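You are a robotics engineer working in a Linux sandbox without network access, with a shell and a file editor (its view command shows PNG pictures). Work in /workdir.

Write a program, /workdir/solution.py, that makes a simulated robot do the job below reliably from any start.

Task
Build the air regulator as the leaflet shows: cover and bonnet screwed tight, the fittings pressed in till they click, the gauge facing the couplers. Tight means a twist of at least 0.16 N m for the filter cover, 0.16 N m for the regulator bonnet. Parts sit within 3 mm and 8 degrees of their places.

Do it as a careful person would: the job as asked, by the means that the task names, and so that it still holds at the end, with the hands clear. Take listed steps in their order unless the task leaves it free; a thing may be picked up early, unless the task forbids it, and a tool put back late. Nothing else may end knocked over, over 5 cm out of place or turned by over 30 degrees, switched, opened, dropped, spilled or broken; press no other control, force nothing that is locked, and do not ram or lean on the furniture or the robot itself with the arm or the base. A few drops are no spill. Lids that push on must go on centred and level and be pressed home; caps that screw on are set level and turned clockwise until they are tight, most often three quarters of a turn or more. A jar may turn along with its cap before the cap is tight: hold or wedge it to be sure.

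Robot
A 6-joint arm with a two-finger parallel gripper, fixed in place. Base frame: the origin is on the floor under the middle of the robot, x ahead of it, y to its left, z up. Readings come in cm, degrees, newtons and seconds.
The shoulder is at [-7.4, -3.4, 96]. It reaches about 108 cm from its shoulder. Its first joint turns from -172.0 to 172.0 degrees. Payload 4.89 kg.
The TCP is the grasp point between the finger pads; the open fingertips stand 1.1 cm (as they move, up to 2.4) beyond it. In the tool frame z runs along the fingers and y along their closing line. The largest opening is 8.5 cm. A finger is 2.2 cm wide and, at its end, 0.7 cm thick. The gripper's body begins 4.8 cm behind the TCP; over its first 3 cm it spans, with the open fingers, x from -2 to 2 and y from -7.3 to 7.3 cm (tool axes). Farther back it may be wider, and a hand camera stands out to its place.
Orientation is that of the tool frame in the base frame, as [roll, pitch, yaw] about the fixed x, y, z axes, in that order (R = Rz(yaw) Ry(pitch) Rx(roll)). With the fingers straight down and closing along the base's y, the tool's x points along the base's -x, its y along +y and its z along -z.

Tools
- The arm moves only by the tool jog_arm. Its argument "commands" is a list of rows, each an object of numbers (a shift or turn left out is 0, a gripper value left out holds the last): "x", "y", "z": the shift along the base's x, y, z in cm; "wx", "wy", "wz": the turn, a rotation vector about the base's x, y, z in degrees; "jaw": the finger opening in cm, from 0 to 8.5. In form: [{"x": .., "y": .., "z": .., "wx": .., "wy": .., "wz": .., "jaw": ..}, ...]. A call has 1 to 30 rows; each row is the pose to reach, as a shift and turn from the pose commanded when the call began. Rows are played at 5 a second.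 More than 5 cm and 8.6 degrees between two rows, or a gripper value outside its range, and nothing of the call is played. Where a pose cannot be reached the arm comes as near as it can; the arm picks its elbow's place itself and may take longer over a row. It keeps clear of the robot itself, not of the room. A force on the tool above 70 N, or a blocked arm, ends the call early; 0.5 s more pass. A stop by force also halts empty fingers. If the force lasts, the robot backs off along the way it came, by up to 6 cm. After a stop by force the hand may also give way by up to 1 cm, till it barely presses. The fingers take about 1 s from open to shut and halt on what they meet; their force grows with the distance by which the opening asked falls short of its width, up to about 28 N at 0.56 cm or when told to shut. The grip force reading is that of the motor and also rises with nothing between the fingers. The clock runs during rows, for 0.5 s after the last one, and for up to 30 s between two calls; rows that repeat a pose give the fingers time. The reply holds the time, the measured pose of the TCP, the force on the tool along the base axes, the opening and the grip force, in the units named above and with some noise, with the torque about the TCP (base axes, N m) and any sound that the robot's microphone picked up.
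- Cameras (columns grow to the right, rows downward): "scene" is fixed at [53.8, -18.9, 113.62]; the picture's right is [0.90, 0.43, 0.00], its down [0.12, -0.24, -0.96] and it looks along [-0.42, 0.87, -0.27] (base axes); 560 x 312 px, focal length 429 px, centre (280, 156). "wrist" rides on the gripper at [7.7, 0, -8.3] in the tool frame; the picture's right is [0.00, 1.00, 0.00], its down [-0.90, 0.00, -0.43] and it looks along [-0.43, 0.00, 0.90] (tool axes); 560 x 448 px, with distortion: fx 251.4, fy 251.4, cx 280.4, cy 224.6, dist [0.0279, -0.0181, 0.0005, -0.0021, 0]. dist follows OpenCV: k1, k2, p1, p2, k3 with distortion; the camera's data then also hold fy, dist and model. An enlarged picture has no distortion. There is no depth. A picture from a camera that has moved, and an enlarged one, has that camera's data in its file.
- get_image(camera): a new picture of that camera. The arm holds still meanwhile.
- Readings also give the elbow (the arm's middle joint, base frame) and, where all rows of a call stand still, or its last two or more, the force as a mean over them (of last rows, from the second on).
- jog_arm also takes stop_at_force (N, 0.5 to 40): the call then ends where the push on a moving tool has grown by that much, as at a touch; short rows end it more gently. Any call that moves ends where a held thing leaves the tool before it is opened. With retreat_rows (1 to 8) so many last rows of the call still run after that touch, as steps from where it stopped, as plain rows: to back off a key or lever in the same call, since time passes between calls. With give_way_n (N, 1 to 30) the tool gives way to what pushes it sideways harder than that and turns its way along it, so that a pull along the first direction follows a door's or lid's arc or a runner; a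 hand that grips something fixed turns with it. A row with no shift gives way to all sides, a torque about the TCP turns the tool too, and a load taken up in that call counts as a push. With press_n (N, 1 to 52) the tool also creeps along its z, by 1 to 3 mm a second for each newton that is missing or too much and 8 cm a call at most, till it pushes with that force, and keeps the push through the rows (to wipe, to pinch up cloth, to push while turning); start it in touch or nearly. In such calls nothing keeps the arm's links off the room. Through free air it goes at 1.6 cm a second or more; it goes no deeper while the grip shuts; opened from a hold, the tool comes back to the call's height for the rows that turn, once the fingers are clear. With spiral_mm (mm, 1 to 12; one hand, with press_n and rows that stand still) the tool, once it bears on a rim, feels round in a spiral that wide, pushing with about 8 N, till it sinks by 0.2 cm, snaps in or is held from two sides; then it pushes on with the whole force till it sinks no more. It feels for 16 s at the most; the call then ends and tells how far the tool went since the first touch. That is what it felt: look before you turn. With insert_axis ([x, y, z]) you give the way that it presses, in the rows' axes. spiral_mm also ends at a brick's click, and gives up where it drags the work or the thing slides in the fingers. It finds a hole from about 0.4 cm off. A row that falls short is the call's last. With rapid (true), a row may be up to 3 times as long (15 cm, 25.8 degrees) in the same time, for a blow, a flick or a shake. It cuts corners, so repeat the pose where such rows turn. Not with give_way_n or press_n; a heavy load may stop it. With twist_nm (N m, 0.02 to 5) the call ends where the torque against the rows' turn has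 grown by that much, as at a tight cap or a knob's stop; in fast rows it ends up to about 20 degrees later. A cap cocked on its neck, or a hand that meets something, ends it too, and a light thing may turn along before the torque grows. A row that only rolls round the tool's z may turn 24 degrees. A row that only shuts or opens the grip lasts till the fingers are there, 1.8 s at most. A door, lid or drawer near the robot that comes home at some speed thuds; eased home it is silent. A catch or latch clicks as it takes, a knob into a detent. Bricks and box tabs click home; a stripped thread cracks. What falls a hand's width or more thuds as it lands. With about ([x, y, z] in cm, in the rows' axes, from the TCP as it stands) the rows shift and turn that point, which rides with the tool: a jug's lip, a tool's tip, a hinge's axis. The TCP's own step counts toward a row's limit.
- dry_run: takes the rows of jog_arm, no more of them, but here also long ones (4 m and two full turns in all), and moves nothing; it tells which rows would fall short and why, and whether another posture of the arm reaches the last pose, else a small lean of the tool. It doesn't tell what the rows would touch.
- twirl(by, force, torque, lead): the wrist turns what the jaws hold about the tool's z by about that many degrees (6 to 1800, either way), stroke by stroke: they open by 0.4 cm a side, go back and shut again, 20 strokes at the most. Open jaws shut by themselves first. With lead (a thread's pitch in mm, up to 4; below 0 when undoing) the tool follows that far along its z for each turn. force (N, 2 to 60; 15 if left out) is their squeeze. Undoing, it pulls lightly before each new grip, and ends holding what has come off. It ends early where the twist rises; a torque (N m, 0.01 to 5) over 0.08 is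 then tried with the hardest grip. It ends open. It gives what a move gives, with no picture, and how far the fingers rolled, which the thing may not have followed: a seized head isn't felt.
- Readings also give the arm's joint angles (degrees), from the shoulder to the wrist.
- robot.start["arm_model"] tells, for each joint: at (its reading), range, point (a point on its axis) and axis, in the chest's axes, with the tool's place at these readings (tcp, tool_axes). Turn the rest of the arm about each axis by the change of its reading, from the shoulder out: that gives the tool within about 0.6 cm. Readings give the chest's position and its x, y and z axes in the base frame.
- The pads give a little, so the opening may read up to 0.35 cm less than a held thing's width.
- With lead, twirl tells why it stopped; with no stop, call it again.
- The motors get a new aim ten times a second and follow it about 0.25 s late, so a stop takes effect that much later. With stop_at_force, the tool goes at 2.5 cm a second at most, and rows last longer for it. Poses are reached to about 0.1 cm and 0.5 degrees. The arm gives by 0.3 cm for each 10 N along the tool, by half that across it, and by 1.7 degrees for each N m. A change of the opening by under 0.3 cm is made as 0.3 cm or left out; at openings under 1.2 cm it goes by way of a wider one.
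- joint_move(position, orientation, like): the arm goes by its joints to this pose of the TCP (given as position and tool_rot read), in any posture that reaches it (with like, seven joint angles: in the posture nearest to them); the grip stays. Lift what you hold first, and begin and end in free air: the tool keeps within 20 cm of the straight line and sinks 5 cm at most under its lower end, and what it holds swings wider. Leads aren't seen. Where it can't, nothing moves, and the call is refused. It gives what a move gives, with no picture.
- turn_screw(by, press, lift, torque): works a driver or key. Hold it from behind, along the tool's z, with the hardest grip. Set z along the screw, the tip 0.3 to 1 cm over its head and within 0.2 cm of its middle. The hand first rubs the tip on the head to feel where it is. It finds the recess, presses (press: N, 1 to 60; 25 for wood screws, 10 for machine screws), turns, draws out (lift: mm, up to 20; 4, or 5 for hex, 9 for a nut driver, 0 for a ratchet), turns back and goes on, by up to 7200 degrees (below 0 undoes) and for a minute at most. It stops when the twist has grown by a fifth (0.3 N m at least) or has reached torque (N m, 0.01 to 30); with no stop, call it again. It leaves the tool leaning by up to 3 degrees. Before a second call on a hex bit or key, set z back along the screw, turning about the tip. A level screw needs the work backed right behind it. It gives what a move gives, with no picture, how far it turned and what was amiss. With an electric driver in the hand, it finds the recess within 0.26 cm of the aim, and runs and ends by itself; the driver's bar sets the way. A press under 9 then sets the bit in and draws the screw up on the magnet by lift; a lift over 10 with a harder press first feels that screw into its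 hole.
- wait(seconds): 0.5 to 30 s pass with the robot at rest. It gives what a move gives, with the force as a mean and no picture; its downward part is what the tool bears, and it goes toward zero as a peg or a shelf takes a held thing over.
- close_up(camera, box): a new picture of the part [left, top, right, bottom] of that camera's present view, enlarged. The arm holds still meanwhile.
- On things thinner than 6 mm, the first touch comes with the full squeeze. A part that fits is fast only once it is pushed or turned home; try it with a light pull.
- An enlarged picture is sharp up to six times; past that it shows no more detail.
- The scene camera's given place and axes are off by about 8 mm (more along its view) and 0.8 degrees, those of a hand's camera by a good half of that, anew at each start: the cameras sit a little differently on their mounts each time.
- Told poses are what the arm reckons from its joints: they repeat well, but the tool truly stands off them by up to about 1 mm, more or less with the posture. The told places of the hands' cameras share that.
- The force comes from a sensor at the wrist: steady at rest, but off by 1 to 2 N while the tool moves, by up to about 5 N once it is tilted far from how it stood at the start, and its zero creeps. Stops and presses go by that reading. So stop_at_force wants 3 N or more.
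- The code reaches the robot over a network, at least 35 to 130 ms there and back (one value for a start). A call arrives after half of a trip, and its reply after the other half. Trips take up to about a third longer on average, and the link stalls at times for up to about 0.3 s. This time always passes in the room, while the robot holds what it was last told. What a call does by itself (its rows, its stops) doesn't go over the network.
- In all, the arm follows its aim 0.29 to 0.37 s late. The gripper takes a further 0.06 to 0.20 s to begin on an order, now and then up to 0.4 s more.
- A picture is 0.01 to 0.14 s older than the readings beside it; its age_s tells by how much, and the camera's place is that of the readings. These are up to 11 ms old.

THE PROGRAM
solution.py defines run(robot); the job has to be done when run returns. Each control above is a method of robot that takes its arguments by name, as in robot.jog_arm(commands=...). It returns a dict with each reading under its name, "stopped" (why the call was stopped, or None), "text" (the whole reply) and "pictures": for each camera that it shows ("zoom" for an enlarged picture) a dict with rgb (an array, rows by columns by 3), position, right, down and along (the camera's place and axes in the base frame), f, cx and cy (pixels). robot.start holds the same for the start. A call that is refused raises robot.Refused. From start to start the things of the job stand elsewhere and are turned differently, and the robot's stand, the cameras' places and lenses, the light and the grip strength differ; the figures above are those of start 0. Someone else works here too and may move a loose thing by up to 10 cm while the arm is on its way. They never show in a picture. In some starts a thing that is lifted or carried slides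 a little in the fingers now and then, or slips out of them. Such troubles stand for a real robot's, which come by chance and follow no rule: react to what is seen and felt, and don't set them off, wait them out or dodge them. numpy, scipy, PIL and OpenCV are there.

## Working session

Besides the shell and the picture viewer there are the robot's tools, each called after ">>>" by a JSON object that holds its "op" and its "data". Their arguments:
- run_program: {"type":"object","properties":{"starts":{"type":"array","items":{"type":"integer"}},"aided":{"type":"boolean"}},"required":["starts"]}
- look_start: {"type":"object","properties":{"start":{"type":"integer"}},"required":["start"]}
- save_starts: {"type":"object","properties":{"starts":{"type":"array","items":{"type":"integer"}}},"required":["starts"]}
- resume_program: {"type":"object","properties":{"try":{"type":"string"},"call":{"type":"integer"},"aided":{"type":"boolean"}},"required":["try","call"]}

Start 0 reads:
time: 0.0
position: [-21.17, 51.86, 106.21]
tool_rot: [-180.0, 0.0, 180.0]
wrist_force: [0.0, 0.0, 0.0]
wrist_torque: [0.0, 0.0, 0.0]
finger_gap: 8.52
grip_force: 0.0
joint angles: [104.4, 11.5, 0.0, 89.1, 100.5, 90.0, 104.5]
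elbow: [3.21, 7.99, 137.61]
chest position: [0.01, -0.0, 96.01]
chest axes: [[1.0, 0.0, 0.0], [0.0, 1.0, 0.0], [0.0, 0.0, 1.0]]
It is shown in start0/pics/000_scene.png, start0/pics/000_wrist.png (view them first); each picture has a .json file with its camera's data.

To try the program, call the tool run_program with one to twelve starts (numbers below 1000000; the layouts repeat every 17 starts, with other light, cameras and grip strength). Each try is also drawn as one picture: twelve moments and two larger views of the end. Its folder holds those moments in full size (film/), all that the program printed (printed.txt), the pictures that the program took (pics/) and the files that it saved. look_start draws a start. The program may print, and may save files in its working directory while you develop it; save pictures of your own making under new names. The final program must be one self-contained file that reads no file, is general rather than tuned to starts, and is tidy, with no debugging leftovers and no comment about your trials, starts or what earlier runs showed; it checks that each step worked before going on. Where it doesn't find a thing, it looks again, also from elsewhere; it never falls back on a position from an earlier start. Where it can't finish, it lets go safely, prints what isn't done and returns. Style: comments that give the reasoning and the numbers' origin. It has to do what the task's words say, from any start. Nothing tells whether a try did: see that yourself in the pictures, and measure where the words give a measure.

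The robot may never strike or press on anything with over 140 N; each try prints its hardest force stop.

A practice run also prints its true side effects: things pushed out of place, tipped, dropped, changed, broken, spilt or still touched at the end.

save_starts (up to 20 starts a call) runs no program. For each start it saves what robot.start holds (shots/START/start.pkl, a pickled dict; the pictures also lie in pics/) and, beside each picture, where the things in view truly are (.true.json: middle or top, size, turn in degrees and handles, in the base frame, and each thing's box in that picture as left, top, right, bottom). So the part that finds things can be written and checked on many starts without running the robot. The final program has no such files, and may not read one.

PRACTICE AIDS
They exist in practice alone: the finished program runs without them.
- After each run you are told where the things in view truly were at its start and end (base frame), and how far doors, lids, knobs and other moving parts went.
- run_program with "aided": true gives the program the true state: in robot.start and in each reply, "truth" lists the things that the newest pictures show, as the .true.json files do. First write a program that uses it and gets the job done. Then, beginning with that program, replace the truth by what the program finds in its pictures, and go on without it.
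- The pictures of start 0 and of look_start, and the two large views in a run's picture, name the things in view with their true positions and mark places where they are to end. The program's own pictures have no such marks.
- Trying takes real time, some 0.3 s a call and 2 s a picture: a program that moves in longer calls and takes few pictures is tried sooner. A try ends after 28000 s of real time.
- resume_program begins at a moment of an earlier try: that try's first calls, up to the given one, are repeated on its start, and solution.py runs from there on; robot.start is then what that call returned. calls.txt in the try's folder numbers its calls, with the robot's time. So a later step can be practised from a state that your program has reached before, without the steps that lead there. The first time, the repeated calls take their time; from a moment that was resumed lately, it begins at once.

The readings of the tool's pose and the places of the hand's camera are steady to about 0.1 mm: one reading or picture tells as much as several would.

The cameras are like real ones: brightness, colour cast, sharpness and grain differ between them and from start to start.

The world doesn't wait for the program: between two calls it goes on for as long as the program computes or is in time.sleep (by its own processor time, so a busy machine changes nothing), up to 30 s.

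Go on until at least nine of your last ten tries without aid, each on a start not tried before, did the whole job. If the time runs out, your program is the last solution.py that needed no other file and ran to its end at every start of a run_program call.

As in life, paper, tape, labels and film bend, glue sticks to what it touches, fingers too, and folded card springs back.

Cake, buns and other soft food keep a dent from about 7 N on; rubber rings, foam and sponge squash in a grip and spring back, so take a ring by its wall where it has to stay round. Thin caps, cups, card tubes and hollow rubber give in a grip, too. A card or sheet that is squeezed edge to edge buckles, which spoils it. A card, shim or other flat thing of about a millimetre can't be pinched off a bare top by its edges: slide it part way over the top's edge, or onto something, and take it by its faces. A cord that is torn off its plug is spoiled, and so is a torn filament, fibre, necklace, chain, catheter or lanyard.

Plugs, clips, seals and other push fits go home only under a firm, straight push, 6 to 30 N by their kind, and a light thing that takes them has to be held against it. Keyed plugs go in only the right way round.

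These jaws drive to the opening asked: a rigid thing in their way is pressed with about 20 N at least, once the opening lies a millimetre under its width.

```bash
cd /workdir; ls -laR . | head -50; cat start0/pics/*.json; nproc; free -g; python3 -V
```

```text
.:
total 16
drwxr-xr-x  4 agent agent 4096 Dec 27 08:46 .
drwxr-xr-x 22 root  root  4096 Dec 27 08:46 ..
drwxr-xr-x  2 agent agent 4096 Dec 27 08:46 pics
drwxr-xr-x  3 agent agent 4096 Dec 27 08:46 start0

./pics:
total 8
drwxr-xr-x 2 agent agent 4096 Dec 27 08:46 .
drwxr-xr-x 4 agent agent 4096 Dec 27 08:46 ..

./start0:
total 12
drwxr-xr-x 3 agent agent 4096 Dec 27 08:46 .
drwxr-xr-x 4 agent agent 4096 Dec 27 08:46 ..
drwxr-xr-x 2 agent agent 4096 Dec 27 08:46 pics

./start0/pics:
total 684
drwxr-xr-x 2 agent agent   4096 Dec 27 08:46 .
drwxr-xr-x 3 agent agent   4096 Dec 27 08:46 ..
-rw-r--r-- 1 agent agent    193 Jan  1  1970 000_scene.json
-rw-r--r-- 1 agent agent 310960 Jan  1  1970 000_scene.png
-rw-r--r-- 1 agent agent    271 Jan  1  1970 000_wrist.json
-rw-r--r-- 1 agent agent 369936 Jan  1  1970 000_wrist.png
{"position": [53.8, -18.9, 113.62], "right": [0.9019, 0.4319, 0.0], "down": [0.1164, -0.2431, -0.963], "along": [-0.4159, 0.8685, -0.2695], "f": 428.6, "cx": 280.0, "cy": 156.0, "age_s": 0.089}{"position": [-28.84, 51.83, 114.49], "right": [0.0009, 1.0, -0.002], "down": [0.9021, -0.0, 0.4315], "along": [0.4315, -0.0021, -0.9021], "f": 251.4, "cx": 280.4, "cy": 224.6, "fy": 251.4, "dist": [0.0279, -0.0181, 0.0005, -0.0021, 0], "model": "radial", "age_s": 0.021}2
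               total        used        free      shared  buff/cache   available
Mem:               3           0           3           0           0           3
Swap:              0           0           0
Python 3.13.15
```

View /workdir/start0/pics/000_scene.png

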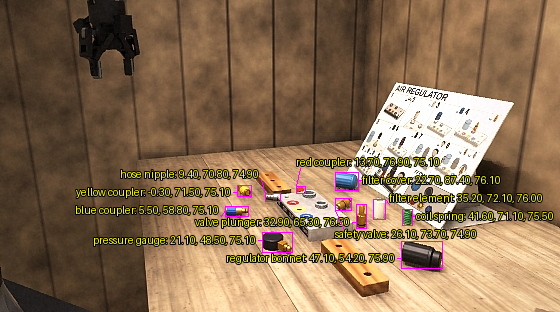

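View /workdir/start0/pics/000_wrist.png

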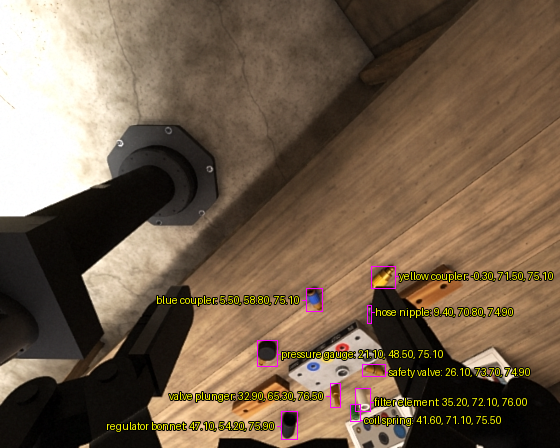

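>>> {"op": "save_starts", "data": {"starts": [0,1,2,3,4,5,6,7,8,9,10,11,12,13,14,15,16]}}

```text
shots/0: start.pkl, pics/000_scene.true.json, pics/000_wrist.true.json
shots/1: start.pkl, pics/000_scene.true.json, pics/000_wrist.true.json
shots/2: start.pkl, pics/000_scene.true.json, pics/000_wrist.true.json
shots/3: start.pkl, pics/000_scene.true.json, pics/000_wrist.true.json
shots/4: start.pkl, pics/000_scene.true.json, pics/000_wrist.true.json
shots/5: start.pkl, pics/000_scene.true.json, pics/000_wrist.true.json
shots/6: start.pkl, pics/000_scene.true.json, pics/000_wrist.true.json
shots/7: start.pkl, pics/000_scene.true.json, pics/000_wrist.true.json
shots/8: start.pkl, pics/000_scene.true.json, pics/000_wrist.true.json
shots/9: start.pkl, pics/000_scene.true.json, pics/000_wrist.true.json
shots/10: start.pkl, pics/000_scene.true.json, pics/000_wrist.true.json
shots/11: start.pkl, pics/000_scene.true.json, pics/000_wrist.true.json
shots/12: start.pkl, pics/000_scene.true.json, pics/000_wrist.true.json
shots/13: start.pkl, pics/000_scene.true.json, pics/000_wrist.true.json
shots/14: start.pkl, pics/000_scene.true.json, pics/000_wrist.true.json
shots/15: start.pkl, pics/000_scene.true.json, pics/000_wrist.true.json
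shots/16: start.pkl, pics/000_scene.true.json, pics/000_wrist.true.json
```

>>> {"op": "look_start", "data": {"start": 1}}

```text
time: 0.0
position: [50.69, 11.98, 106.27]
tool_rot: [-180.0, 0.0, -179.9]
wrist_force: [0.0, 0.0, 0.0]
wrist_torque: [0.0, 0.0, 0.0]
finger_gap: 8.53
grip_force: 0.0
joint angles: [-1.8, -5.6, 0.0, 107.1, 101.5, 90.0, -1.9]
elbow: [1.88, 0.79, 138.29]
chest position: [0.0, -0.0, 95.99]
chest axes: [[1.0, 0.0, 0.0], [0.0, 1.0, 0.0], [0.0, 0.0, 1.0]]
pictures: runs/002_start1/pics/000_scene.png, runs/002_start1/pics/000_wrist.png
```

```bash
cd /workdir; cat shots/0/pics/000_scene.true.json; echo; cat shots/0/pics/000_wrist.true.json; python3 -c "
import pickle
d=pickle.load(open('shots/0/start.pkl','rb'))
for k,v in d.items():
    if k=='pictures':
        for c,p in v.items(): print(c,{a:(b if a!='rgb' else b.shape) for a,b in p.items()})
    else: print(k,repr(v))
"; pip list 2>/dev/null
```

```text
{"time_s": 0.0, "things": [{"name": "filter element", "centre": [35.2, 72.1, 76.0], "size": [2.4, 2.4, 4.0], "yaw": 110.0, "tilt": 0, "foot_top_z": [74.0, 78.0], "box": [373, 199, 385, 219]}, {"name": "valve plunger", "centre": [32.9, 65.3, 76.5], "size": [2.0, 2.0, 5.0], "yaw": 16.0, "tilt": 0, "foot_top_z": [74.0, 79.0], "box": [356, 204, 366, 228]}, {"name": "coil spring", "centre": [41.6, 71.1, 75.5], "size": [2.0, 2.0, 3.0], "yaw": -76.0, "tilt": 0, "foot_top_z": [74.0, 77.0], "box": [402, 209, 412, 225]}, {"name": "hose nipple", "centre": [9.4, 70.8, 74.9], "size": [1.9, 1.9, 5.0], "yaw": -164.0, "tilt": 90, "foot_top_z": [74.0, 75.9], "box": [265, 193, 280, 201]}, {"name": "red coupler", "centre": [13.7, 76.9, 75.1], "size": [2.2, 2.2, 5.2], "yaw": 119.0, "tilt": 90, "foot_top_z": [74.0, 76.2], "box": [296, 186, 305, 193]}, {"name": "yellow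 coupler", "centre": [-0.3, 71.5, 75.1], "size": [2.2, 2.2, 5.2], "yaw": 148.0, "tilt": 90, "foot_top_z": [74.0, 76.2], "box": [237, 185, 251, 196]}, {"name": "blue coupler", "centre": [5.5, 58.8, 75.1], "size": [2.2, 2.2, 5.2], "yaw": 26.0, "tilt": 90, "foot_top_z": [74.0, 76.2], "box": [225, 206, 248, 216]}, {"name": "safety valve", "centre": [26.1, 73.7, 74.9], "size": [1.9, 1.9, 5.8], "yaw": -106.0, "tilt": 94, "foot_top_z": [73.8, 76.0], "box": [335, 198, 351, 210]}, {"name": "pressure gauge", "centre": [21.1, 48.5, 75.1], "size": [4.2, 2.2, 6.9], "yaw": -109.0, "tilt": 90, "foot_top_z": [74.0, 76.2], "box": [262, 232, 292, 252]}, {"name": "filter cover", "centre": [22.7, 87.4, 76.1], "size": [4.2, 4.2, 5.3], "yaw": 0.0, "tilt": 90, "foot_top_z": [74.0, 78.2], "box": [335, 172, 358, 190]}, {"name": "regulator bonnet", "centre": [47.1, 54.2, 75.9], "size": [3.8, 3.8, 6.4], "yaw": -6.0, "tilt": 90, "foot_top_z": [74.0, 77.8], "box": [401, 241, 442, 268]}]}
{"time_s": 0.0, "things": [{"name": "filter element", "centre": [35.2, 72.1, 76.0], "size": [2.4, 2.4, 4.0], "yaw": 110.0, "tilt": 0, "foot_top_z": [74.0, 78.0], "box": [355, 388, 370, 411]}, {"name": "valve plunger", "centre": [32.9, 65.3, 76.5], "size": [2.0, 2.0, 5.0], "yaw": 16.0, "tilt": 0, "foot_top_z": [74.0, 79.0], "box": [330, 383, 340, 407]}, {"name": "coil spring", "centre": [41.6, 71.1, 75.5], "size": [2.0, 2.0, 3.0], "yaw": -76.0, "tilt": 0, "foot_top_z": [74.0, 77.0], "box": [350, 404, 360, 421]}, {"name": "hose nipple", "centre": [9.4, 70.8, 74.9], "size": [1.9, 1.9, 5.0], "yaw": -164.0, "tilt": 90, "foot_top_z": [74.0, 75.9], "box": [367, 305, 371, 323]}, {"name": "red coupler", "centre": [13.7, 76.9, 75.1], "size": [2.2, 2.2, 5.2], "yaw": 119.0, "tilt": 90, "foot_top_z": [74.0, 76.2]}, {"name": "yellow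 coupler", "centre": [-0.3, 71.5, 75.1], "size": [2.2, 2.2, 5.2], "yaw": 148.0, "tilt": 90, "foot_top_z": [74.0, 76.2], "box": [371, 266, 395, 288]}, {"name": "blue coupler", "centre": [5.5, 58.8, 75.1], "size": [2.2, 2.2, 5.2], "yaw": 26.0, "tilt": 90, "foot_top_z": [74.0, 76.2], "box": [306, 288, 322, 311]}, {"name": "safety valve", "centre": [26.1, 73.7, 74.9], "size": [1.9, 1.9, 5.8], "yaw": -106.0, "tilt": 94, "foot_top_z": [73.8, 76.0], "box": [362, 364, 385, 376]}, {"name": "pressure gauge", "centre": [21.1, 48.5, 75.1], "size": [4.2, 2.2, 6.9], "yaw": -109.0, "tilt": 90, "foot_top_z": [74.0, 76.2], "box": [257, 340, 277, 366]}, {"name": "filter cover", "centre": [22.7, 87.4, 76.1], "size": [4.2, 4.2, 5.3], "yaw": 0.0, "tilt": 90, "foot_top_z": [74.0, 78.2]}, {"name": "regulator bonnet", "centre": [47.1, 54.2, 75.9], "size": [3.8, 3.8, 6.4], "yaw": -6.0, "tilt": 90, "foot_top_z": [74.0, 77.8], "box": [281, 411, 297, 439]}]}stopped None
text 'time: 0.0\nposition: [-21.17, 51.86, 106.21]\ntool_rot: [-180.0, 0.0, 180.0]\nwrist_force: [0.0, 0.0, 0.0]\nwrist_torque: [0.0, 0.0, 0.0]\nfinger_gap: 8.52\ngrip_force: 0.0\njoint angles: [104.4, 11.5, 0.0, 89.1, 100.5, 90.0, 104.5]\nelbow: [3.21, 7.99, 137.61]\nchest position: [0.01, -0.0, 96.01]\nchest axes: [[1.0, 0.0, 0.0], [0.0, 1.0, 0.0], [0.0, 0.0, 1.0]]'
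time 0.0
position [-21.17, 51.86, 106.21]
tool_rot [-180.0, 0.0, 180.0]
wrist_force [0.0, 0.0, 0.0]
wrist_torque [0.0, 0.0, 0.0]
finger_gap 8.52
grip_force 0.0
joint angles [104.4, 11.5, 0.0, 89.1, 100.5, 90.0, 104.5]
elbow [3.21, 7.99, 137.61]
chest position [0.01, -0.0, 96.01]
chest axes [[1.0, 0.0, 0.0], [0.0, 1.0, 0.0], [0.0, 0.0, 1.0]]
scene {'position': array([ 53.8 , -18.9 , 113.62]), 'right': array([0.9019, 0.4319, 0.    ]), 'down': array([ 0.1164, -0.2431, -0.963 ]), 'along': array([-0.4159,  0.8685, -0.2695]), 'f': 428.6, 'cx': 280.0, 'cy': 156.0, 'age_s': 0.089, 'rgb': (312, 560, 3)}
wrist {'position': array([-28.84,  51.83, 114.49]), 'right': array([ 9.e-04,  1.e+00, -2.e-03]), 'down': array([ 0.9021, -0.    ,  0.4315]), 'along': array([ 0.4315, -0.0021, -0.9021]), 'f': 251.4, 'cx': 280.4, 'cy': 224.6, 'fy': 251.4, 'dist': array([ 0.0279, -0.0181,  0.0005, -0.0021,  0.    ]), 'model': 'radial', 'age_s': 0.021, 'rgb': (448, 560, 3)}
arm_model {'at': [104.42, 11.51, 0.0, 89.07, 100.53, 90.01, 104.47], 'range': [[-170.0, 170.0], [-95.0, 112.0], [0.0, 0.0], [2.0, 164.0], [-66.0, 273.0], [-170.0, 170.0], [-175.0, 175.0]], 'point': [[6.0, 0.0, 0.0], [-7.37, -3.44, 0.0], [-7.37, -3.44, 0.0], [3.21, 8.04, 41.65], [-6.39, 45.36, 34.45], [-18.69, 42.2, 34.45], [-21.17, 51.87, 24.44]], 'axis': [[0.0, 0.0, 1.0], [-0.9685, -0.2491, 0.0], [0.0, 0.0, 0.0], [-0.9685, -0.2491, 0.0], [0.9685, 0.2491, 0.0], [0.2491, -0.9685, 0.0008], [0.0004, -0.0008, -1.0]], 'slides': [False, False, False, False, False, False, False], 'tcp': [-21.17, 51.86, 10.23], 'tool_axes': [[-1.0, 0.0008, -0.0004], [0.0008, 1.0, -0.0008], [0.0004, -0.0008, -1.0]]}
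```

View /workdir/runs/002_start1/pics/000_scene.png

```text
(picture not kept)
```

View /workdir/runs/002_start1/pics/000_wrist.png

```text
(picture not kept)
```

```bash
cd /workdir; python3 - <<'E'
import json,pickle,numpy as np
for s in range(17):
    d=pickle.load(open(f'shots/{s}/start.pkl','rb'))
    T={}
    for c in ['scene','wrist']:
        for t in json.load(open(f'shots/{s}/pics/000_{c}.true.json'))['things']: T[t['name']]=t
    print('==',s,d['position'],d['tool_rot'],d['joint angles'],d['chest position'],d['pictures']['scene']['position'],d['pictures']['scene']['along'],d['pictures']['scene']['f'],d['pictures']['wrist']['f'],d['pictures']['scene']['rgb'].shape,d['pictures']['wrist']['rgb'].shape)
    for n,t in T.items():
        print('   ',n,t['centre'],t['size'],t['yaw'],t['tilt'],{k:v for k,v in t.items() if k not in('name','centre','size','yaw','tilt','box','foot_top_z')})
E
```

```text
== 0 [-21.17, 51.86, 106.21] [-180.0, 0.0, 180.0] [104.4, 11.5, 0.0, 89.1, 100.5, 90.0, 104.5] [0.01, -0.0, 96.01] [ 53.8  -18.9  113.62] [-0.4159  0.8685 -0.2695] 428.6 251.4 (312, 560, 3) (448, 560, 3)
    filter element [35.2, 72.1, 76.0] [2.4, 2.4, 4.0] 110.0 0 {}
    valve plunger [32.9, 65.3, 76.5] [2.0, 2.0, 5.0] 16.0 0 {}
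    coil spring [41.6, 71.1, 75.5] [2.0, 2.0, 3.0] -76.0 0 {}
    hose nipple [9.4, 70.8, 74.9] [1.9, 1.9, 5.0] -164.0 90 {}
    red coupler [13.7, 76.9, 75.1] [2.2, 2.2, 5.2] 119.0 90 {}
    yellow coupler [-0.3, 71.5, 75.1] [2.2, 2.2, 5.2] 148.0 90 {}
    blue coupler [5.5, 58.8, 75.1] [2.2, 2.2, 5.2] 26.0 90 {}
    safety valve [26.1, 73.7, 74.9] [1.9, 1.9, 5.8] -106.0 94 {}
    pressure gauge [21.1, 48.5, 75.1] [4.2, 2.2, 6.9] -109.0 90 {}
    filter cover [22.7, 87.4, 76.1] [4.2, 4.2, 5.3] 0.0 90 {}
    regulator bonnet [47.1, 54.2, 75.9] [3.8, 3.8, 6.4] -6.0 90 {}
== 1 [50.69, 11.98, 106.27] [-180.0, 0.0, -179.9] [-1.8, -5.6, 0.0, 107.1, 101.5, 90.0, -1.9] [0.0, -0.0, 95.99] [ 10.61 -46.16 118.12] [ 0.4575  0.7977 -0.3929] 428.6 251.4 (312, 560, 3) (448, 560, 3)
    filter element [44.8, 53.5, 76.0] [2.4, 2.4, 4.0] 35.0 0 {}
    valve plunger [79.0, 7.5, 76.5] [2.0, 2.0, 5.0] 119.0 0 {}
    coil spring [51.8, 4.2, 75.5] [2.0, 2.0, 3.0] -79.0 0 {}
    hose nipple [64.3, 58.7, 74.9] [1.9, 1.9, 5.0] -84.0 90 {}
    red coupler [74.1, 44.8, 75.1] [2.2, 2.2, 5.2] 136.0 90 {}
    yellow coupler [71.1, 28.3, 75.1] [2.2, 2.2, 5.2] -60.0 90 {}
    blue coupler [69.8, -4.6, 75.1] [2.2, 2.2, 5.2] -92.0 90 {}
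    safety valve [48.1, 10.8, 74.9] [1.9, 1.9, 5.8] 153.0 94 {}
    pressure gauge [76.5, 17.3, 75.1] [4.2, 2.2, 6.9] 111.0 90 {}
    filter cover [75.4, 36.5, 76.1] [4.2, 4.2, 5.3] -116.0 90 {}
    regulator bonnet [45.7, -3.3, 75.9] [3.8, 3.8, 6.4] 130.0 90 {}
    wooden stand [59.0, 2.5, 75.1] [16.0, 5.0, 2.2] -90.0 0 {}
    regulator block [61.0, 25.0, 75.9] [20.4, 10.0, 3.8] -90.0 0 {}
== 2 [63.65, 10.69, 104.12] [-180.0, 0.0, -180.0] [-2.7, 12.2, 0.0, 91.4, 103.5, 90.0, -2.7] [0.0, -0.01, 96.0] [ 17.9  -73.07 115.84] [ 0.471   0.8154 -0.3366] 428.6 251.4 (312, 560, 3) (448, 560, 3)
    filter element [64.9, 12.1, 76.0] [2.4, 2.4, 4.0] -52.0 0 {}
    valve plunger [63.1, -14.3, 76.5] [2.0, 2.0, 5.0] -80.0 0 {}
    coil spring [62.5, -5.3, 75.5] [2.0, 2.0, 3.0] -115.0 0 {}
    hose nipple [71.9, 9.9, 74.9] [1.9, 1.9, 5.0] 118.0 90 {}
    red coupler [55.1, 47.7, 75.1] [2.2, 2.2, 5.2] -72.0 90 {}
    yellow coupler [42.2, 21.5, 75.1] [2.2, 2.2, 5.2] 73.0 90 {}
    blue coupler [70.2, -0.5, 75.1] [2.2, 2.2, 5.2] 86.0 90 {}
    safety valve [46.9, -1.8, 74.9] [1.9, 1.9, 5.8] 44.0 94 {}
    pressure gauge [54.8, -27.3, 75.1] [4.2, 2.2, 6.9] -88.0 90 {}
    filter cover [34.4, 32.3, 76.1] [4.2, 4.2, 5.3] 146.0 90 {}
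    regulator bonnet [72.3, -28.7, 75.9] [3.8, 3.8, 6.4] -157.0 90 {}
    regulator block [56.0, 10.0, 75.9] [20.4, 10.0, 3.8] -90.0 0 {}
    leaflet [88.6, -1.4, 87.3] [42.0, 19.3, 26.5] -92.0 0 {}
    wooden stand [54.0, -12.5, 75.1] [16.0, 5.0, 2.2] -90.0 0 {}
== 3 [-3.75, 46.6, 103.62] [180.0, 0.0, 180.0] [85.5, -2.8, 0.0, 108.6, 105.8, 90.0, 85.5] [-0.02, 0.01, 95.99] [ 71.74 -18.93 116.27] [-0.4283  0.8472 -0.3144] 428.6 251.4 (312, 560, 3) (448, 560, 3)
    filter element [28.1, 97.2, 76.0] [2.4, 2.4, 4.0] -69.0 0 {}
    valve plunger [36.6, 45.0, 76.5] [2.0, 2.0, 5.0] -98.0 0 {}
    coil spring [37.8, 77.4, 75.5] [2.0, 2.0, 3.0] 7.0 0 {}
    hose nipple [10.7, 66.1, 74.9] [1.9, 1.9, 5.0] 21.0 90 {}
    red coupler [20.3, 89.1, 75.1] [2.2, 2.2, 5.2] -117.0 90 {}
    yellow coupler [42.7, 63.6, 75.1] [2.2, 2.2, 5.2] -116.0 90 {}
    blue coupler [49.6, 66.1, 75.1] [2.2, 2.2, 5.2] 88.0 90 {}
    safety valve [66.5, 50.5, 74.9] [1.9, 1.9, 5.8] -24.0 94 {}
    pressure gauge [53.6, 48.1, 75.1] [4.2, 2.2, 6.9] 90.0 90 {}
    filter cover [29.5, 78.7, 76.1] [4.2, 4.2, 5.3] 49.0 90 {}
    regulator bonnet [47.2, 56.3, 75.9] [3.8, 3.8, 6.4] -20.0 90 {}
== 4 [16.59, 46.4, 104.51] [180.0, 0.0, 180.0] [60.8, -3.1, 0.0, 107.5, 104.4, 90.0, 60.8] [0.01, -0.0, 96.02] [ 68.11 -21.2  110.41] [-0.4852  0.8274 -0.2829] 428.2 251.4 (312, 560, 3) (448, 560, 3)
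    filter element [13.2, 95.1, 76.0] [2.4, 2.4, 4.0] 8.0 0 {}
    valve plunger [28.6, 43.6, 76.5] [2.0, 2.0, 5.0] 22.0 0 {}
    coil spring [50.7, 37.0, 75.5] [2.0, 2.0, 3.0] -111.0 0 {}
    hose nipple [22.8, 90.6, 74.9] [1.9, 1.9, 5.0] 29.0 90 {}
    red coupler [35.4, 80.5, 75.1] [2.2, 2.2, 5.2] -172.0 90 {}
    yellow coupler [18.5, 84.2, 75.1] [2.2, 2.2, 5.2] -137.0 90 {}
    blue coupler [48.5, 63.0, 75.1] [2.2, 2.2, 5.2] -72.0 90 {}
    safety valve [38.3, 69.9, 74.9] [1.9, 1.9, 5.8] 128.0 94 {}
    pressure gauge [41.7, 28.4, 75.1] [4.2, 2.2, 6.9] 171.0 90 {}
    filter cover [6.1, 68.5, 76.1] [4.2, 4.2, 5.3] 141.0 90 {}
    regulator bonnet [25.5, 34.7, 75.9] [3.8, 3.8, 6.4] -50.0 90 {}
    regulator block [29.0, 64.3, 75.9] [20.4, 10.0, 3.8] -45.0 0 {}
    wooden stand [11.7, 78.8, 75.1] [16.0, 5.0, 2.2] -45.0 0 {}
== 5 [10.83, 48.99, 100.48] [-179.9, 0.0, 180.0] [68.6, 1.0, 0.0, 109.6, 110.5, 90.0, 68.6] [-0.01, -0.02, 96.03] [ 60.82 -63.77 119.11] [-0.2084  0.9411 -0.2662] 428.6 251.4 (312, 560, 3) (448, 560, 3)
    filter element [37.8, 42.7, 76.0] [2.4, 2.4, 4.0] 30.0 0 {}
    valve plunger [40.1, 64.9, 76.5] [2.0, 2.0, 5.0] 163.0 0 {}
    coil spring [60.8, 25.7, 75.5] [2.0, 2.0, 3.0] -32.0 0 {}
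    hose nipple [40.1, 84.2, 75.0] [1.9, 1.9, 5.0] -38.0 90 {}
    red coupler [8.2, 72.5, 75.1] [2.2, 2.2, 5.2] 89.0 90 {}
    yellow coupler [27.5, 48.3, 75.1] [2.2, 2.2, 5.2] -101.0 90 {}
    blue coupler [59.0, 44.2, 75.1] [2.2, 2.2, 5.2] -35.0 90 {}
    safety valve [42.6, 35.4, 74.9] [1.9, 1.9, 5.8] -173.0 94 {}
    pressure gauge [57.9, 53.1, 75.1] [4.2, 2.2, 6.9] -140.0 90 {}
    filter cover [32.0, 75.3, 76.1] [4.2, 4.2, 5.3] 50.0 90 {}
    regulator bonnet [50.0, 63.9, 75.9] [3.8, 3.8, 6.4] 141.0 90 {}
    wooden stand [22.3, 68.2, 75.1] [16.0, 5.0, 2.2] -45.0 0 {}
    regulator block [39.6, 53.7, 75.9] [20.4, 10.0, 3.8] -45.0 0 {}
== 6 [5.83, 43.81, 98.68] [-180.0, 0.0, -180.0] [72.4, -5.9, 0.0, 119.0, 113.1, 90.0, 72.5] [-0.01, 0.0, 96.0] [ 72.49 -25.55 117.23] [-0.3694  0.8468 -0.3827] 390.0 251.4 (312, 560, 3) (448, 560, 3)
    filter element [35.5, 72.8, 76.0] [2.4, 2.4, 4.0] -152.0 0 {}
    valve plunger [25.6, 54.9, 76.5] [2.0, 2.0, 5.0] -56.0 0 {}
    coil spring [39.3, 67.6, 75.5] [2.0, 2.0, 3.0] 95.0 0 {}
    hose nipple [24.3, 78.9, 74.9] [1.9, 1.9, 5.0] 15.0 90 {}
    red coupler [26.3, 62.5, 75.1] [2.2, 2.2, 5.2] -45.0 90 {}
    yellow coupler [13.3, 54.0, 75.1] [2.2, 2.2, 5.2] 73.0 90 {}
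    blue coupler [66.8, 46.6, 75.1] [2.2, 2.2, 5.2] 106.0 90 {}
    safety valve [58.3, 53.8, 74.9] [1.9, 1.9, 5.8] 139.0 94 {}
    pressure gauge [66.2, 27.3, 75.1] [4.2, 2.2, 6.9] 144.0 90 {}
    filter cover [20.4, 48.9, 76.1] [4.2, 4.2, 5.3] -49.0 90 {}
    regulator bonnet [49.4, 25.7, 75.9] [3.8, 3.8, 6.4] 80.0 90 {}
    wooden stand [21.3, 70.8, 75.1] [16.0, 5.0, 2.2] -50.0 0 {}
    regulator block [39.6, 53.7, 75.9] [20.4, 10.0, 3.8] -45.0 0 {}
== 7 [56.29, 13.96, 103.19] [180.0, 0.0, 180.0] [0.6, 3.8, 0.0, 102.5, 106.3, 90.0, 0.6] [0.0, -0.01, 96.01] [ 11.94 -35.71 109.26] [ 0.583   0.7749 -0.2442] 428.6 251.4 (312, 560, 3) (448, 560, 3)
    filter element [75.8, 27.8, 76.0] [2.4, 2.4, 4.0] -136.0 0 {}
    valve plunger [46.4, 36.2, 76.5] [2.0, 2.0, 5.0] -175.0 0 {}
    coil spring [64.1, 25.1, 75.5] [2.0, 2.0, 3.0] 5.0 0 {}
    hose nipple [69.0, 33.9, 74.9] [1.9, 1.9, 5.0] -162.0 90 {}
    red coupler [75.7, 47.9, 75.1] [2.2, 2.2, 5.2] -163.0 90 {}
    yellow coupler [64.5, 40.1, 75.1] [2.2, 2.2, 5.2] -117.0 90 {}
    blue coupler [69.2, 16.4, 75.1] [2.2, 2.2, 5.2] -5.0 90 {}
    safety valve [44.0, 19.8, 74.9] [1.9, 1.9, 5.8] 144.0 94 {}
    pressure gauge [64.4, 5.7, 75.1] [4.2, 2.2, 6.9] -123.0 90 {}
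    filter cover [73.6, 41.1, 76.1] [4.2, 4.2, 5.3] -42.0 90 {}
    regulator bonnet [74.1, 8.8, 75.9] [3.8, 3.8, 6.4] 7.0 90 {}
    regulator block [56.0, 25.0, 75.9] [20.4, 10.0, 3.8] -90.0 0 {}
    wooden stand [54.0, 47.5, 75.1] [16.0, 5.0, 2.2] -90.0 0 {}
    leaflet [91.5, 22.6, 87.3] [42.0, 19.3, 26.5] -93.0 0 {}
== 8 [17.95, 39.78, 109.4] [179.9, 0.0, -180.0] [54.5, -13.2, 0.0, 108.8, 95.6, 90.0, 54.4] [-0.01, 0.01, 96.01] [ 56.65 -20.47 123.62] [-0.3347  0.8368 -0.4333] 428.6 251.4 (312, 560, 3) (448, 560, 3)
    filter element [20.7, 75.7, 76.0] [2.4, 2.4, 4.0] -17.0 0 {}
    valve plunger [26.2, 68.4, 76.5] [2.0, 2.0, 5.0] -56.0 0 {}
    coil spring [57.4, 38.7, 75.5] [2.0, 2.0, 3.0] -168.0 0 {}
    hose nipple [26.8, 75.4, 74.9] [1.9, 1.9, 5.0] -130.0 90 {}
    red coupler [37.6, 63.8, 75.1] [2.2, 2.2, 5.2] -50.0 90 {}
    yellow coupler [37.2, 77.3, 75.1] [2.2, 2.2, 5.2] 80.0 90 {}
    blue coupler [32.3, 41.2, 75.1] [2.2, 2.2, 5.2] -93.0 90 {}
    safety valve [49.9, 48.3, 74.9] [1.9, 1.9, 5.8] -48.0 94 {}
    pressure gauge [22.6, 47.7, 75.1] [4.2, 2.2, 6.9] 65.0 90 {}
    filter cover [0.0, 63.1, 76.1] [4.2, 4.2, 5.3] 42.0 90 {}
    regulator bonnet [57.7, 50.0, 75.9] [3.8, 3.8, 6.4] -160.0 90 {}
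    regulator block [32.5, 53.7, 75.9] [20.4, 10.0, 3.8] -45.0 0 {}
    wooden stand [15.2, 68.2, 75.1] [16.0, 5.0, 2.2] -45.0 0 {}
== 9 [0.4, 44.69, 106.44] [180.0, 0.0, 180.0] [79.8, -7.4, 0.0, 108.4, 101.1, 90.0, 79.8] [-0.02, 0.0, 95.99] [ 28.91 -25.43 122.43] [-0.0509  0.9182 -0.3929] 428.6 251.4 (312, 560, 3) (448, 560, 3)
    filter element [17.7, 80.2, 76.0] [2.4, 2.4, 4.0] -97.0 0 {}
    valve plunger [52.3, 45.3, 76.5] [2.0, 2.0, 5.0] -38.0 0 {}
    coil spring [37.4, 74.1, 75.5] [2.0, 2.0, 3.0] 52.0 0 {}
    hose nipple [30.5, 81.7, 74.9] [1.9, 1.9, 5.0] -104.0 90 {}
    red coupler [8.4, 64.9, 75.1] [2.2, 2.2, 5.2] 130.0 90 {}
    yellow coupler [26.9, 41.7, 75.1] [2.2, 2.2, 5.2] 18.0 90 {}
    blue coupler [18.4, 49.3, 75.1] [2.2, 2.2, 5.2] 47.0 90 {}
    safety valve [14.9, 55.9, 74.9] [1.9, 1.9, 5.8] 131.0 94 {}
    pressure gauge [35.0, 38.6, 75.1] [4.2, 2.2, 6.9] 157.0 90 {}
    filter cover [30.1, 71.5, 76.1] [4.2, 4.2, 5.3] 165.0 90 {}
    regulator bonnet [44.5, 44.7, 75.9] [3.8, 3.8, 6.4] 138.0 90 {}
    wooden stand [11.7, 71.8, 75.1] [16.0, 5.0, 2.2] -45.0 0 {}
    regulator block [29.0, 57.3, 75.9] [20.4, 10.0, 3.8] -45.0 0 {}
== 10 [54.81, 22.23, 105.48] [-180.0, 0.0, -180.0] [10.0, 5.0, 0.0, 97.7, 102.7, 90.0, 10.0] [0.0, 0.0, 95.99] [ 35.58 -42.94 121.67] [ 0.0178  0.9463 -0.3228] 428.6 251.4 (312, 560, 3) (448, 560, 3)
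    filter element [34.6, 63.8, 76.0] [2.4, 2.4, 4.0] 121.0 0 {}
    valve plunger [65.7, 41.9, 76.5] [2.0, 2.0, 5.0] -22.0 0 {}
    coil spring [37.4, 72.5, 75.5] [2.0, 2.0, 3.0] 109.0 0 {}
    hose nipple [31.2, 77.4, 74.9] [1.9, 1.9, 5.0] 48.0 90 {}
    red coupler [10.6, 49.9, 75.1] [2.2, 2.2, 5.2] -167.0 90 {}
    yellow coupler [21.8, 47.5, 75.1] [2.2, 2.2, 5.2] -158.0 90 {}
    blue coupler [23.7, 40.5, 75.1] [2.2, 2.2, 5.2] -173.0 90 {}
    safety valve [25.1, 36.8, 74.9] [1.9, 1.9, 5.8] 145.0 94 {}
    pressure gauge [42.0, 57.6, 75.1] [4.2, 2.2, 6.9] -169.0 90 {}
    filter cover [16.1, 56.1, 76.1] [4.2, 4.2, 5.3] -120.0 90 {}
    regulator bonnet [52.7, 47.0, 75.9] [3.8, 3.8, 6.4] -116.0 90 {}
    cylinder liner [75.7, 15.6, 76.5] [3.8, 3.8, 5.0] -45.0 0 {}
    wooden stand [43.5, 40.0, 75.1] [16.0, 5.0, 2.2] -45.0 0 {}
    valve plate [84.9, 9.9, 74.5] [8.8, 5.2, 1.0] -48.0 0 {}
== 11 [4.95, 49.67, 105.89] [180.0, 0.0, -180.0] [75.6, -0.6, 0.0, 103.0, 102.4, 90.0, 75.6] [-0.01, 0.01, 95.99] [ 61.45 -13.34 120.07] [-0.3695  0.8317 -0.4145] 390.5 251.4 (312, 560, 3) (448, 560, 3)
    filter element [3.5, 77.1, 76.0] [2.4, 2.4, 4.0] 85.0 0 {}
    valve plunger [28.8, 79.9, 76.5] [2.0, 2.0, 5.0] 136.0 0 {}
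    coil spring [44.0, 60.9, 75.5] [2.0, 2.0, 3.0] 55.0 0 {}
    hose nipple [9.3, 91.8, 74.9] [1.9, 1.9, 5.0] 84.0 90 {}
    red coupler [5.7, 56.7, 75.1] [2.2, 2.2, 5.2] 22.0 90 {}
    yellow coupler [39.4, 66.5, 75.1] [2.2, 2.2, 5.2] -28.0 90 {}
    blue coupler [52.3, 37.6, 75.1] [2.2, 2.2, 5.2] -96.0 90 {}
    safety valve [22.6, 40.3, 74.9] [1.9, 1.9, 5.8] -36.0 94 {}
    pressure gauge [17.1, 60.1, 75.1] [4.2, 2.2, 6.9] 65.0 90 {}
    filter cover [-0.8, 61.7, 76.1] [4.2, 4.2, 5.3] -179.0 90 {}
    regulator bonnet [60.4, 65.4, 75.9] [3.8, 3.8, 6.4] -27.0 90 {}
    regulator block [29.0, 64.3, 75.9] [20.4, 10.0, 3.8] -45.0 0 {}
    wooden stand [11.7, 78.8, 75.1] [16.0, 5.0, 2.2] -45.0 0 {}
== 12 [11.99, 46.47, 107.17] [180.0, 0.0, -180.0] [66.0, -5.0, 0.0, 105.2, 100.3, 90.0, 66.0] [0.01, -0.02, 96.01] [ 42.82 -42.81 106.42] [-0.087   0.9736 -0.2109] 428.6 251.4 (312, 560, 3) (448, 560, 3)
    filter element [36.0, 72.9, 76.0] [2.4, 2.4, 4.0] -107.0 0 {}
    valve plunger [36.0, 34.0, 76.5] [2.0, 2.0, 5.0] -14.0 0 {}
    coil spring [33.5, 26.2, 75.5] [2.0, 2.0, 3.0] 19.0 0 {}
    hose nipple [6.1, 76.8, 74.9] [1.9, 1.9, 5.0] 147.0 90 {}
    red coupler [18.5, 55.9, 75.1] [2.2, 2.2, 5.2] -39.0 90 {}
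    yellow coupler [40.8, 61.9, 75.1] [2.2, 2.2, 5.2] 117.0 90 {}
    blue coupler [56.0, 54.4, 75.1] [2.2, 2.2, 5.2] 124.0 90 {}
    safety valve [60.0, 34.5, 74.9] [1.9, 1.9, 5.8] 126.0 94 {}
    pressure gauge [51.4, 23.4, 75.1] [4.2, 2.2, 6.9] 101.0 90 {}
    filter cover [23.5, 41.4, 76.1] [4.2, 4.2, 5.3] -16.0 90 {}
    regulator bonnet [66.8, 46.1, 75.9] [3.8, 3.8, 6.4] -27.0 90 {}
    regulator block [32.5, 53.7, 75.9] [20.4, 10.0, 3.8] -45.0 0 {}
    wooden stand [15.2, 68.2, 75.1] [16.0, 5.0, 2.2] -45.0 0 {}
== 13 [37.4, 34.68, 99.07] [-180.0, -0.1, 180.0] [31.2, -1.7, 0.0, 114.6, 112.8, 89.9, 31.1] [0.0, 0.02, 96.0] [ 84.81 -32.2  115.59] [-0.5854  0.7434 -0.3235] 428.6 251.4 (312, 560, 3) (448, 560, 3)
    filter element [40.1, 71.8, 76.0] [2.4, 2.4, 4.0] -152.0 0 {}
    valve plunger [39.6, 62.2, 76.5] [2.0, 2.0, 5.0] -32.0 0 {}
    coil spring [35.6, 37.1, 75.5] [2.0, 2.0, 3.0] -50.0 0 {}
    hose nipple [19.0, 70.9, 74.9] [1.9, 1.9, 5.0] -31.0 90 {}
    red coupler [20.3, 38.7, 75.1] [2.2, 2.2, 5.2] 173.0 90 {}
    yellow coupler [7.8, 45.2, 75.1] [2.2, 2.2, 5.2] 149.0 90 {}
    blue coupler [35.3, 20.3, 75.1] [2.2, 2.2, 5.2] 73.0 90 {}
    safety valve [40.3, 28.5, 74.9] [1.9, 1.9, 5.8] -96.0 94 {}
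    pressure gauge [66.5, 30.0, 75.1] [4.2, 2.2, 6.9] 40.0 90 {}
    filter cover [32.0, 86.1, 76.1] [4.2, 4.2, 5.3] -1.0 90 {}
    regulator bonnet [59.1, 35.4, 75.9] [3.8, 3.8, 6.4] -19.0 90 {}
    wooden stand [18.7, 64.7, 75.1] [16.0, 5.0, 2.2] -45.0 0 {}
    regulator block [36.1, 50.2, 75.9] [20.4, 10.0, 3.8] -45.0 0 {}
== 14 [43.81, 36.38, 103.92] [-180.0, 0.0, 180.0] [29.1, 3.9, 0.0, 101.3, 105.2, 90.0, 29.1] [0.0, 0.02, 96.01] [ 89.47  -7.82 112.3 ] [-0.6592  0.6911 -0.2964] 428.6 251.4 (312, 560, 3) (448, 560, 3)
    filter element [41.1, 80.0, 76.0] [2.4, 2.4, 4.0] 118.0 0 {}
    valve plunger [60.8, 51.7, 76.5] [2.0, 2.0, 5.0] -20.0 0 {}
    coil spring [63.7, 45.3, 75.5] [2.0, 2.0, 3.0] 29.0 0 {}
    hose nipple [10.5, 77.7, 74.9] [1.9, 1.9, 5.0] -119.0 90 {}
    red coupler [41.6, 71.5, 75.1] [2.2, 2.2, 5.2] 42.0 90 {}
    yellow coupler [26.3, 47.9, 75.1] [2.2, 2.2, 5.2] 50.0 90 {}
    blue coupler [45.6, 32.3, 75.1] [2.2, 2.2, 5.2] -50.0 90 {}
    safety valve [46.6, 69.4, 74.9] [1.9, 1.9, 5.8] 167.0 94 {}
    pressure gauge [36.4, 46.9, 75.1] [4.2, 2.2, 6.9] -37.0 90 {}
    filter cover [28.0, 83.0, 76.1] [4.2, 4.2, 5.3] -94.0 90 {}
    regulator bonnet [56.4, 58.0, 75.9] [3.8, 3.8, 6.4] -26.0 90 {}
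    wooden stand [50.6, 47.0, 75.1] [16.0, 5.0, 2.2] -45.0 0 {}
    regulator block [36.1, 64.3, 75.9] [20.4, 10.0, 3.8] -45.0 0 {}
== 15 [52.36, 19.83, 106.63] [-179.9, -0.1, -180.0] [7.8, 0.3, 0.0, 101.0, 101.2, 90.1, 7.8] [-0.0, -0.0, 96.0] [ 68.74 -15.31 129.77] [-0.2454  0.8487 -0.4685] 428.6 251.4 (312, 560, 3) (448, 560, 3)
    filter element [48.0, 83.1, 76.0] [2.4, 2.4, 4.0] -54.0 0 {}
    valve plunger [61.7, 53.2, 76.5] [2.0, 2.0, 5.0] 146.0 0 {}
    coil spring [72.3, 56.4, 75.5] [2.0, 2.0, 3.0] -2.0 0 {}
    hose nipple [8.6, 79.7, 74.9] [1.9, 1.9, 5.0] -93.0 90 {}
    red coupler [35.5, 87.5, 75.1] [2.2, 2.2, 5.2] 16.0 90 {}
    yellow coupler [37.0, 51.2, 75.1] [2.2, 2.2, 5.2] 55.0 90 {}
    blue coupler [60.7, 62.0, 75.1] [2.2, 2.2, 5.2] -15.0 90 {}
    safety valve [40.8, 79.5, 74.9] [1.9, 1.9, 5.8] 81.0 94 {}
    pressure gauge [54.5, 68.7, 75.1] [4.2, 2.2, 6.9] -135.0 90 {}
    filter cover [3.8, 82.3, 76.1] [4.2, 4.2, 5.3] -104.0 90 {}
    regulator bonnet [71.9, 45.9, 75.9] [3.8, 3.8, 6.4] 137.0 90 {}
    wooden stand [54.1, 50.6, 75.1] [16.0, 5.0, 2.2] -45.0 0 {}
== 16 [53.76, 15.86, 106.65] [179.8, 0.0, 179.9] [2.8, 0.0, 0.0, 101.2, 101.2, 89.8, 2.9] [0.01, 0.01, 96.01] [ 58.24 -31.45 113.19] [-0.2395  0.9322 -0.2713] 428.6 251.4 (312, 560, 3) (448, 560, 3)
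    filter element [45.7, 69.0, 76.0] [2.4, 2.4, 4.0] 144.0 0 {}
    valve plunger [20.1, 50.4, 76.5] [2.0, 2.0, 5.0] 146.0 0 {}
    coil spring [32.1, 75.1, 75.5] [2.0, 2.0, 3.0] -93.0 0 {}
    hose nipple [17.3, 96.7, 74.9] [1.9, 1.9, 5.0] -91.0 90 {}
    red coupler [7.2, 71.7, 75.1] [2.2, 2.2, 5.2] 17.0 90 {}
    yellow coupler [27.7, 83.7, 75.1] [2.2, 2.2, 5.2] -17.0 90 {}
    blue coupler [61.9, 60.7, 75.1] [2.2, 2.2, 5.2] -57.0 90 {}
    safety valve [45.2, 58.3, 74.9] [1.9, 1.9, 5.8] 167.0 94 {}
    pressure gauge [47.4, 36.3, 75.1] [4.2, 2.2, 6.9] -39.0 90 {}
    filter cover [16.8, 61.4, 76.1] [4.2, 4.2, 5.3] -74.0 90 {}
    regulator bonnet [51.9, 63.3, 75.9] [3.8, 3.8, 6.4] -127.0 90 {}
    cylinder liner [72.1, 26.2, 76.5] [3.8, 3.8, 5.0] -45.0 0 {}
    valve plate [81.3, 20.5, 74.5] [8.8, 5.2, 1.0] -48.0 0 {}
```

```bash
cd /workdir; python3 - <<'E'
from PIL import Image
import pickle,numpy as np
for c,(w,h) in {'scene':(560,312),'wrist':(560,448)}.items():
    M=Image.new('RGB',(w*3,h*6))
    for s in range(17):
        d=pickle.load(open(f'shots/{s}/start.pkl','rb'))
        M.paste(Image.fromarray(d['pictures'][c]['rgb']),((s%3)*w,(s//3)*h))
    M.save(f'/tmp/m_{c}.png')
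E
```

```text
(no output)
```

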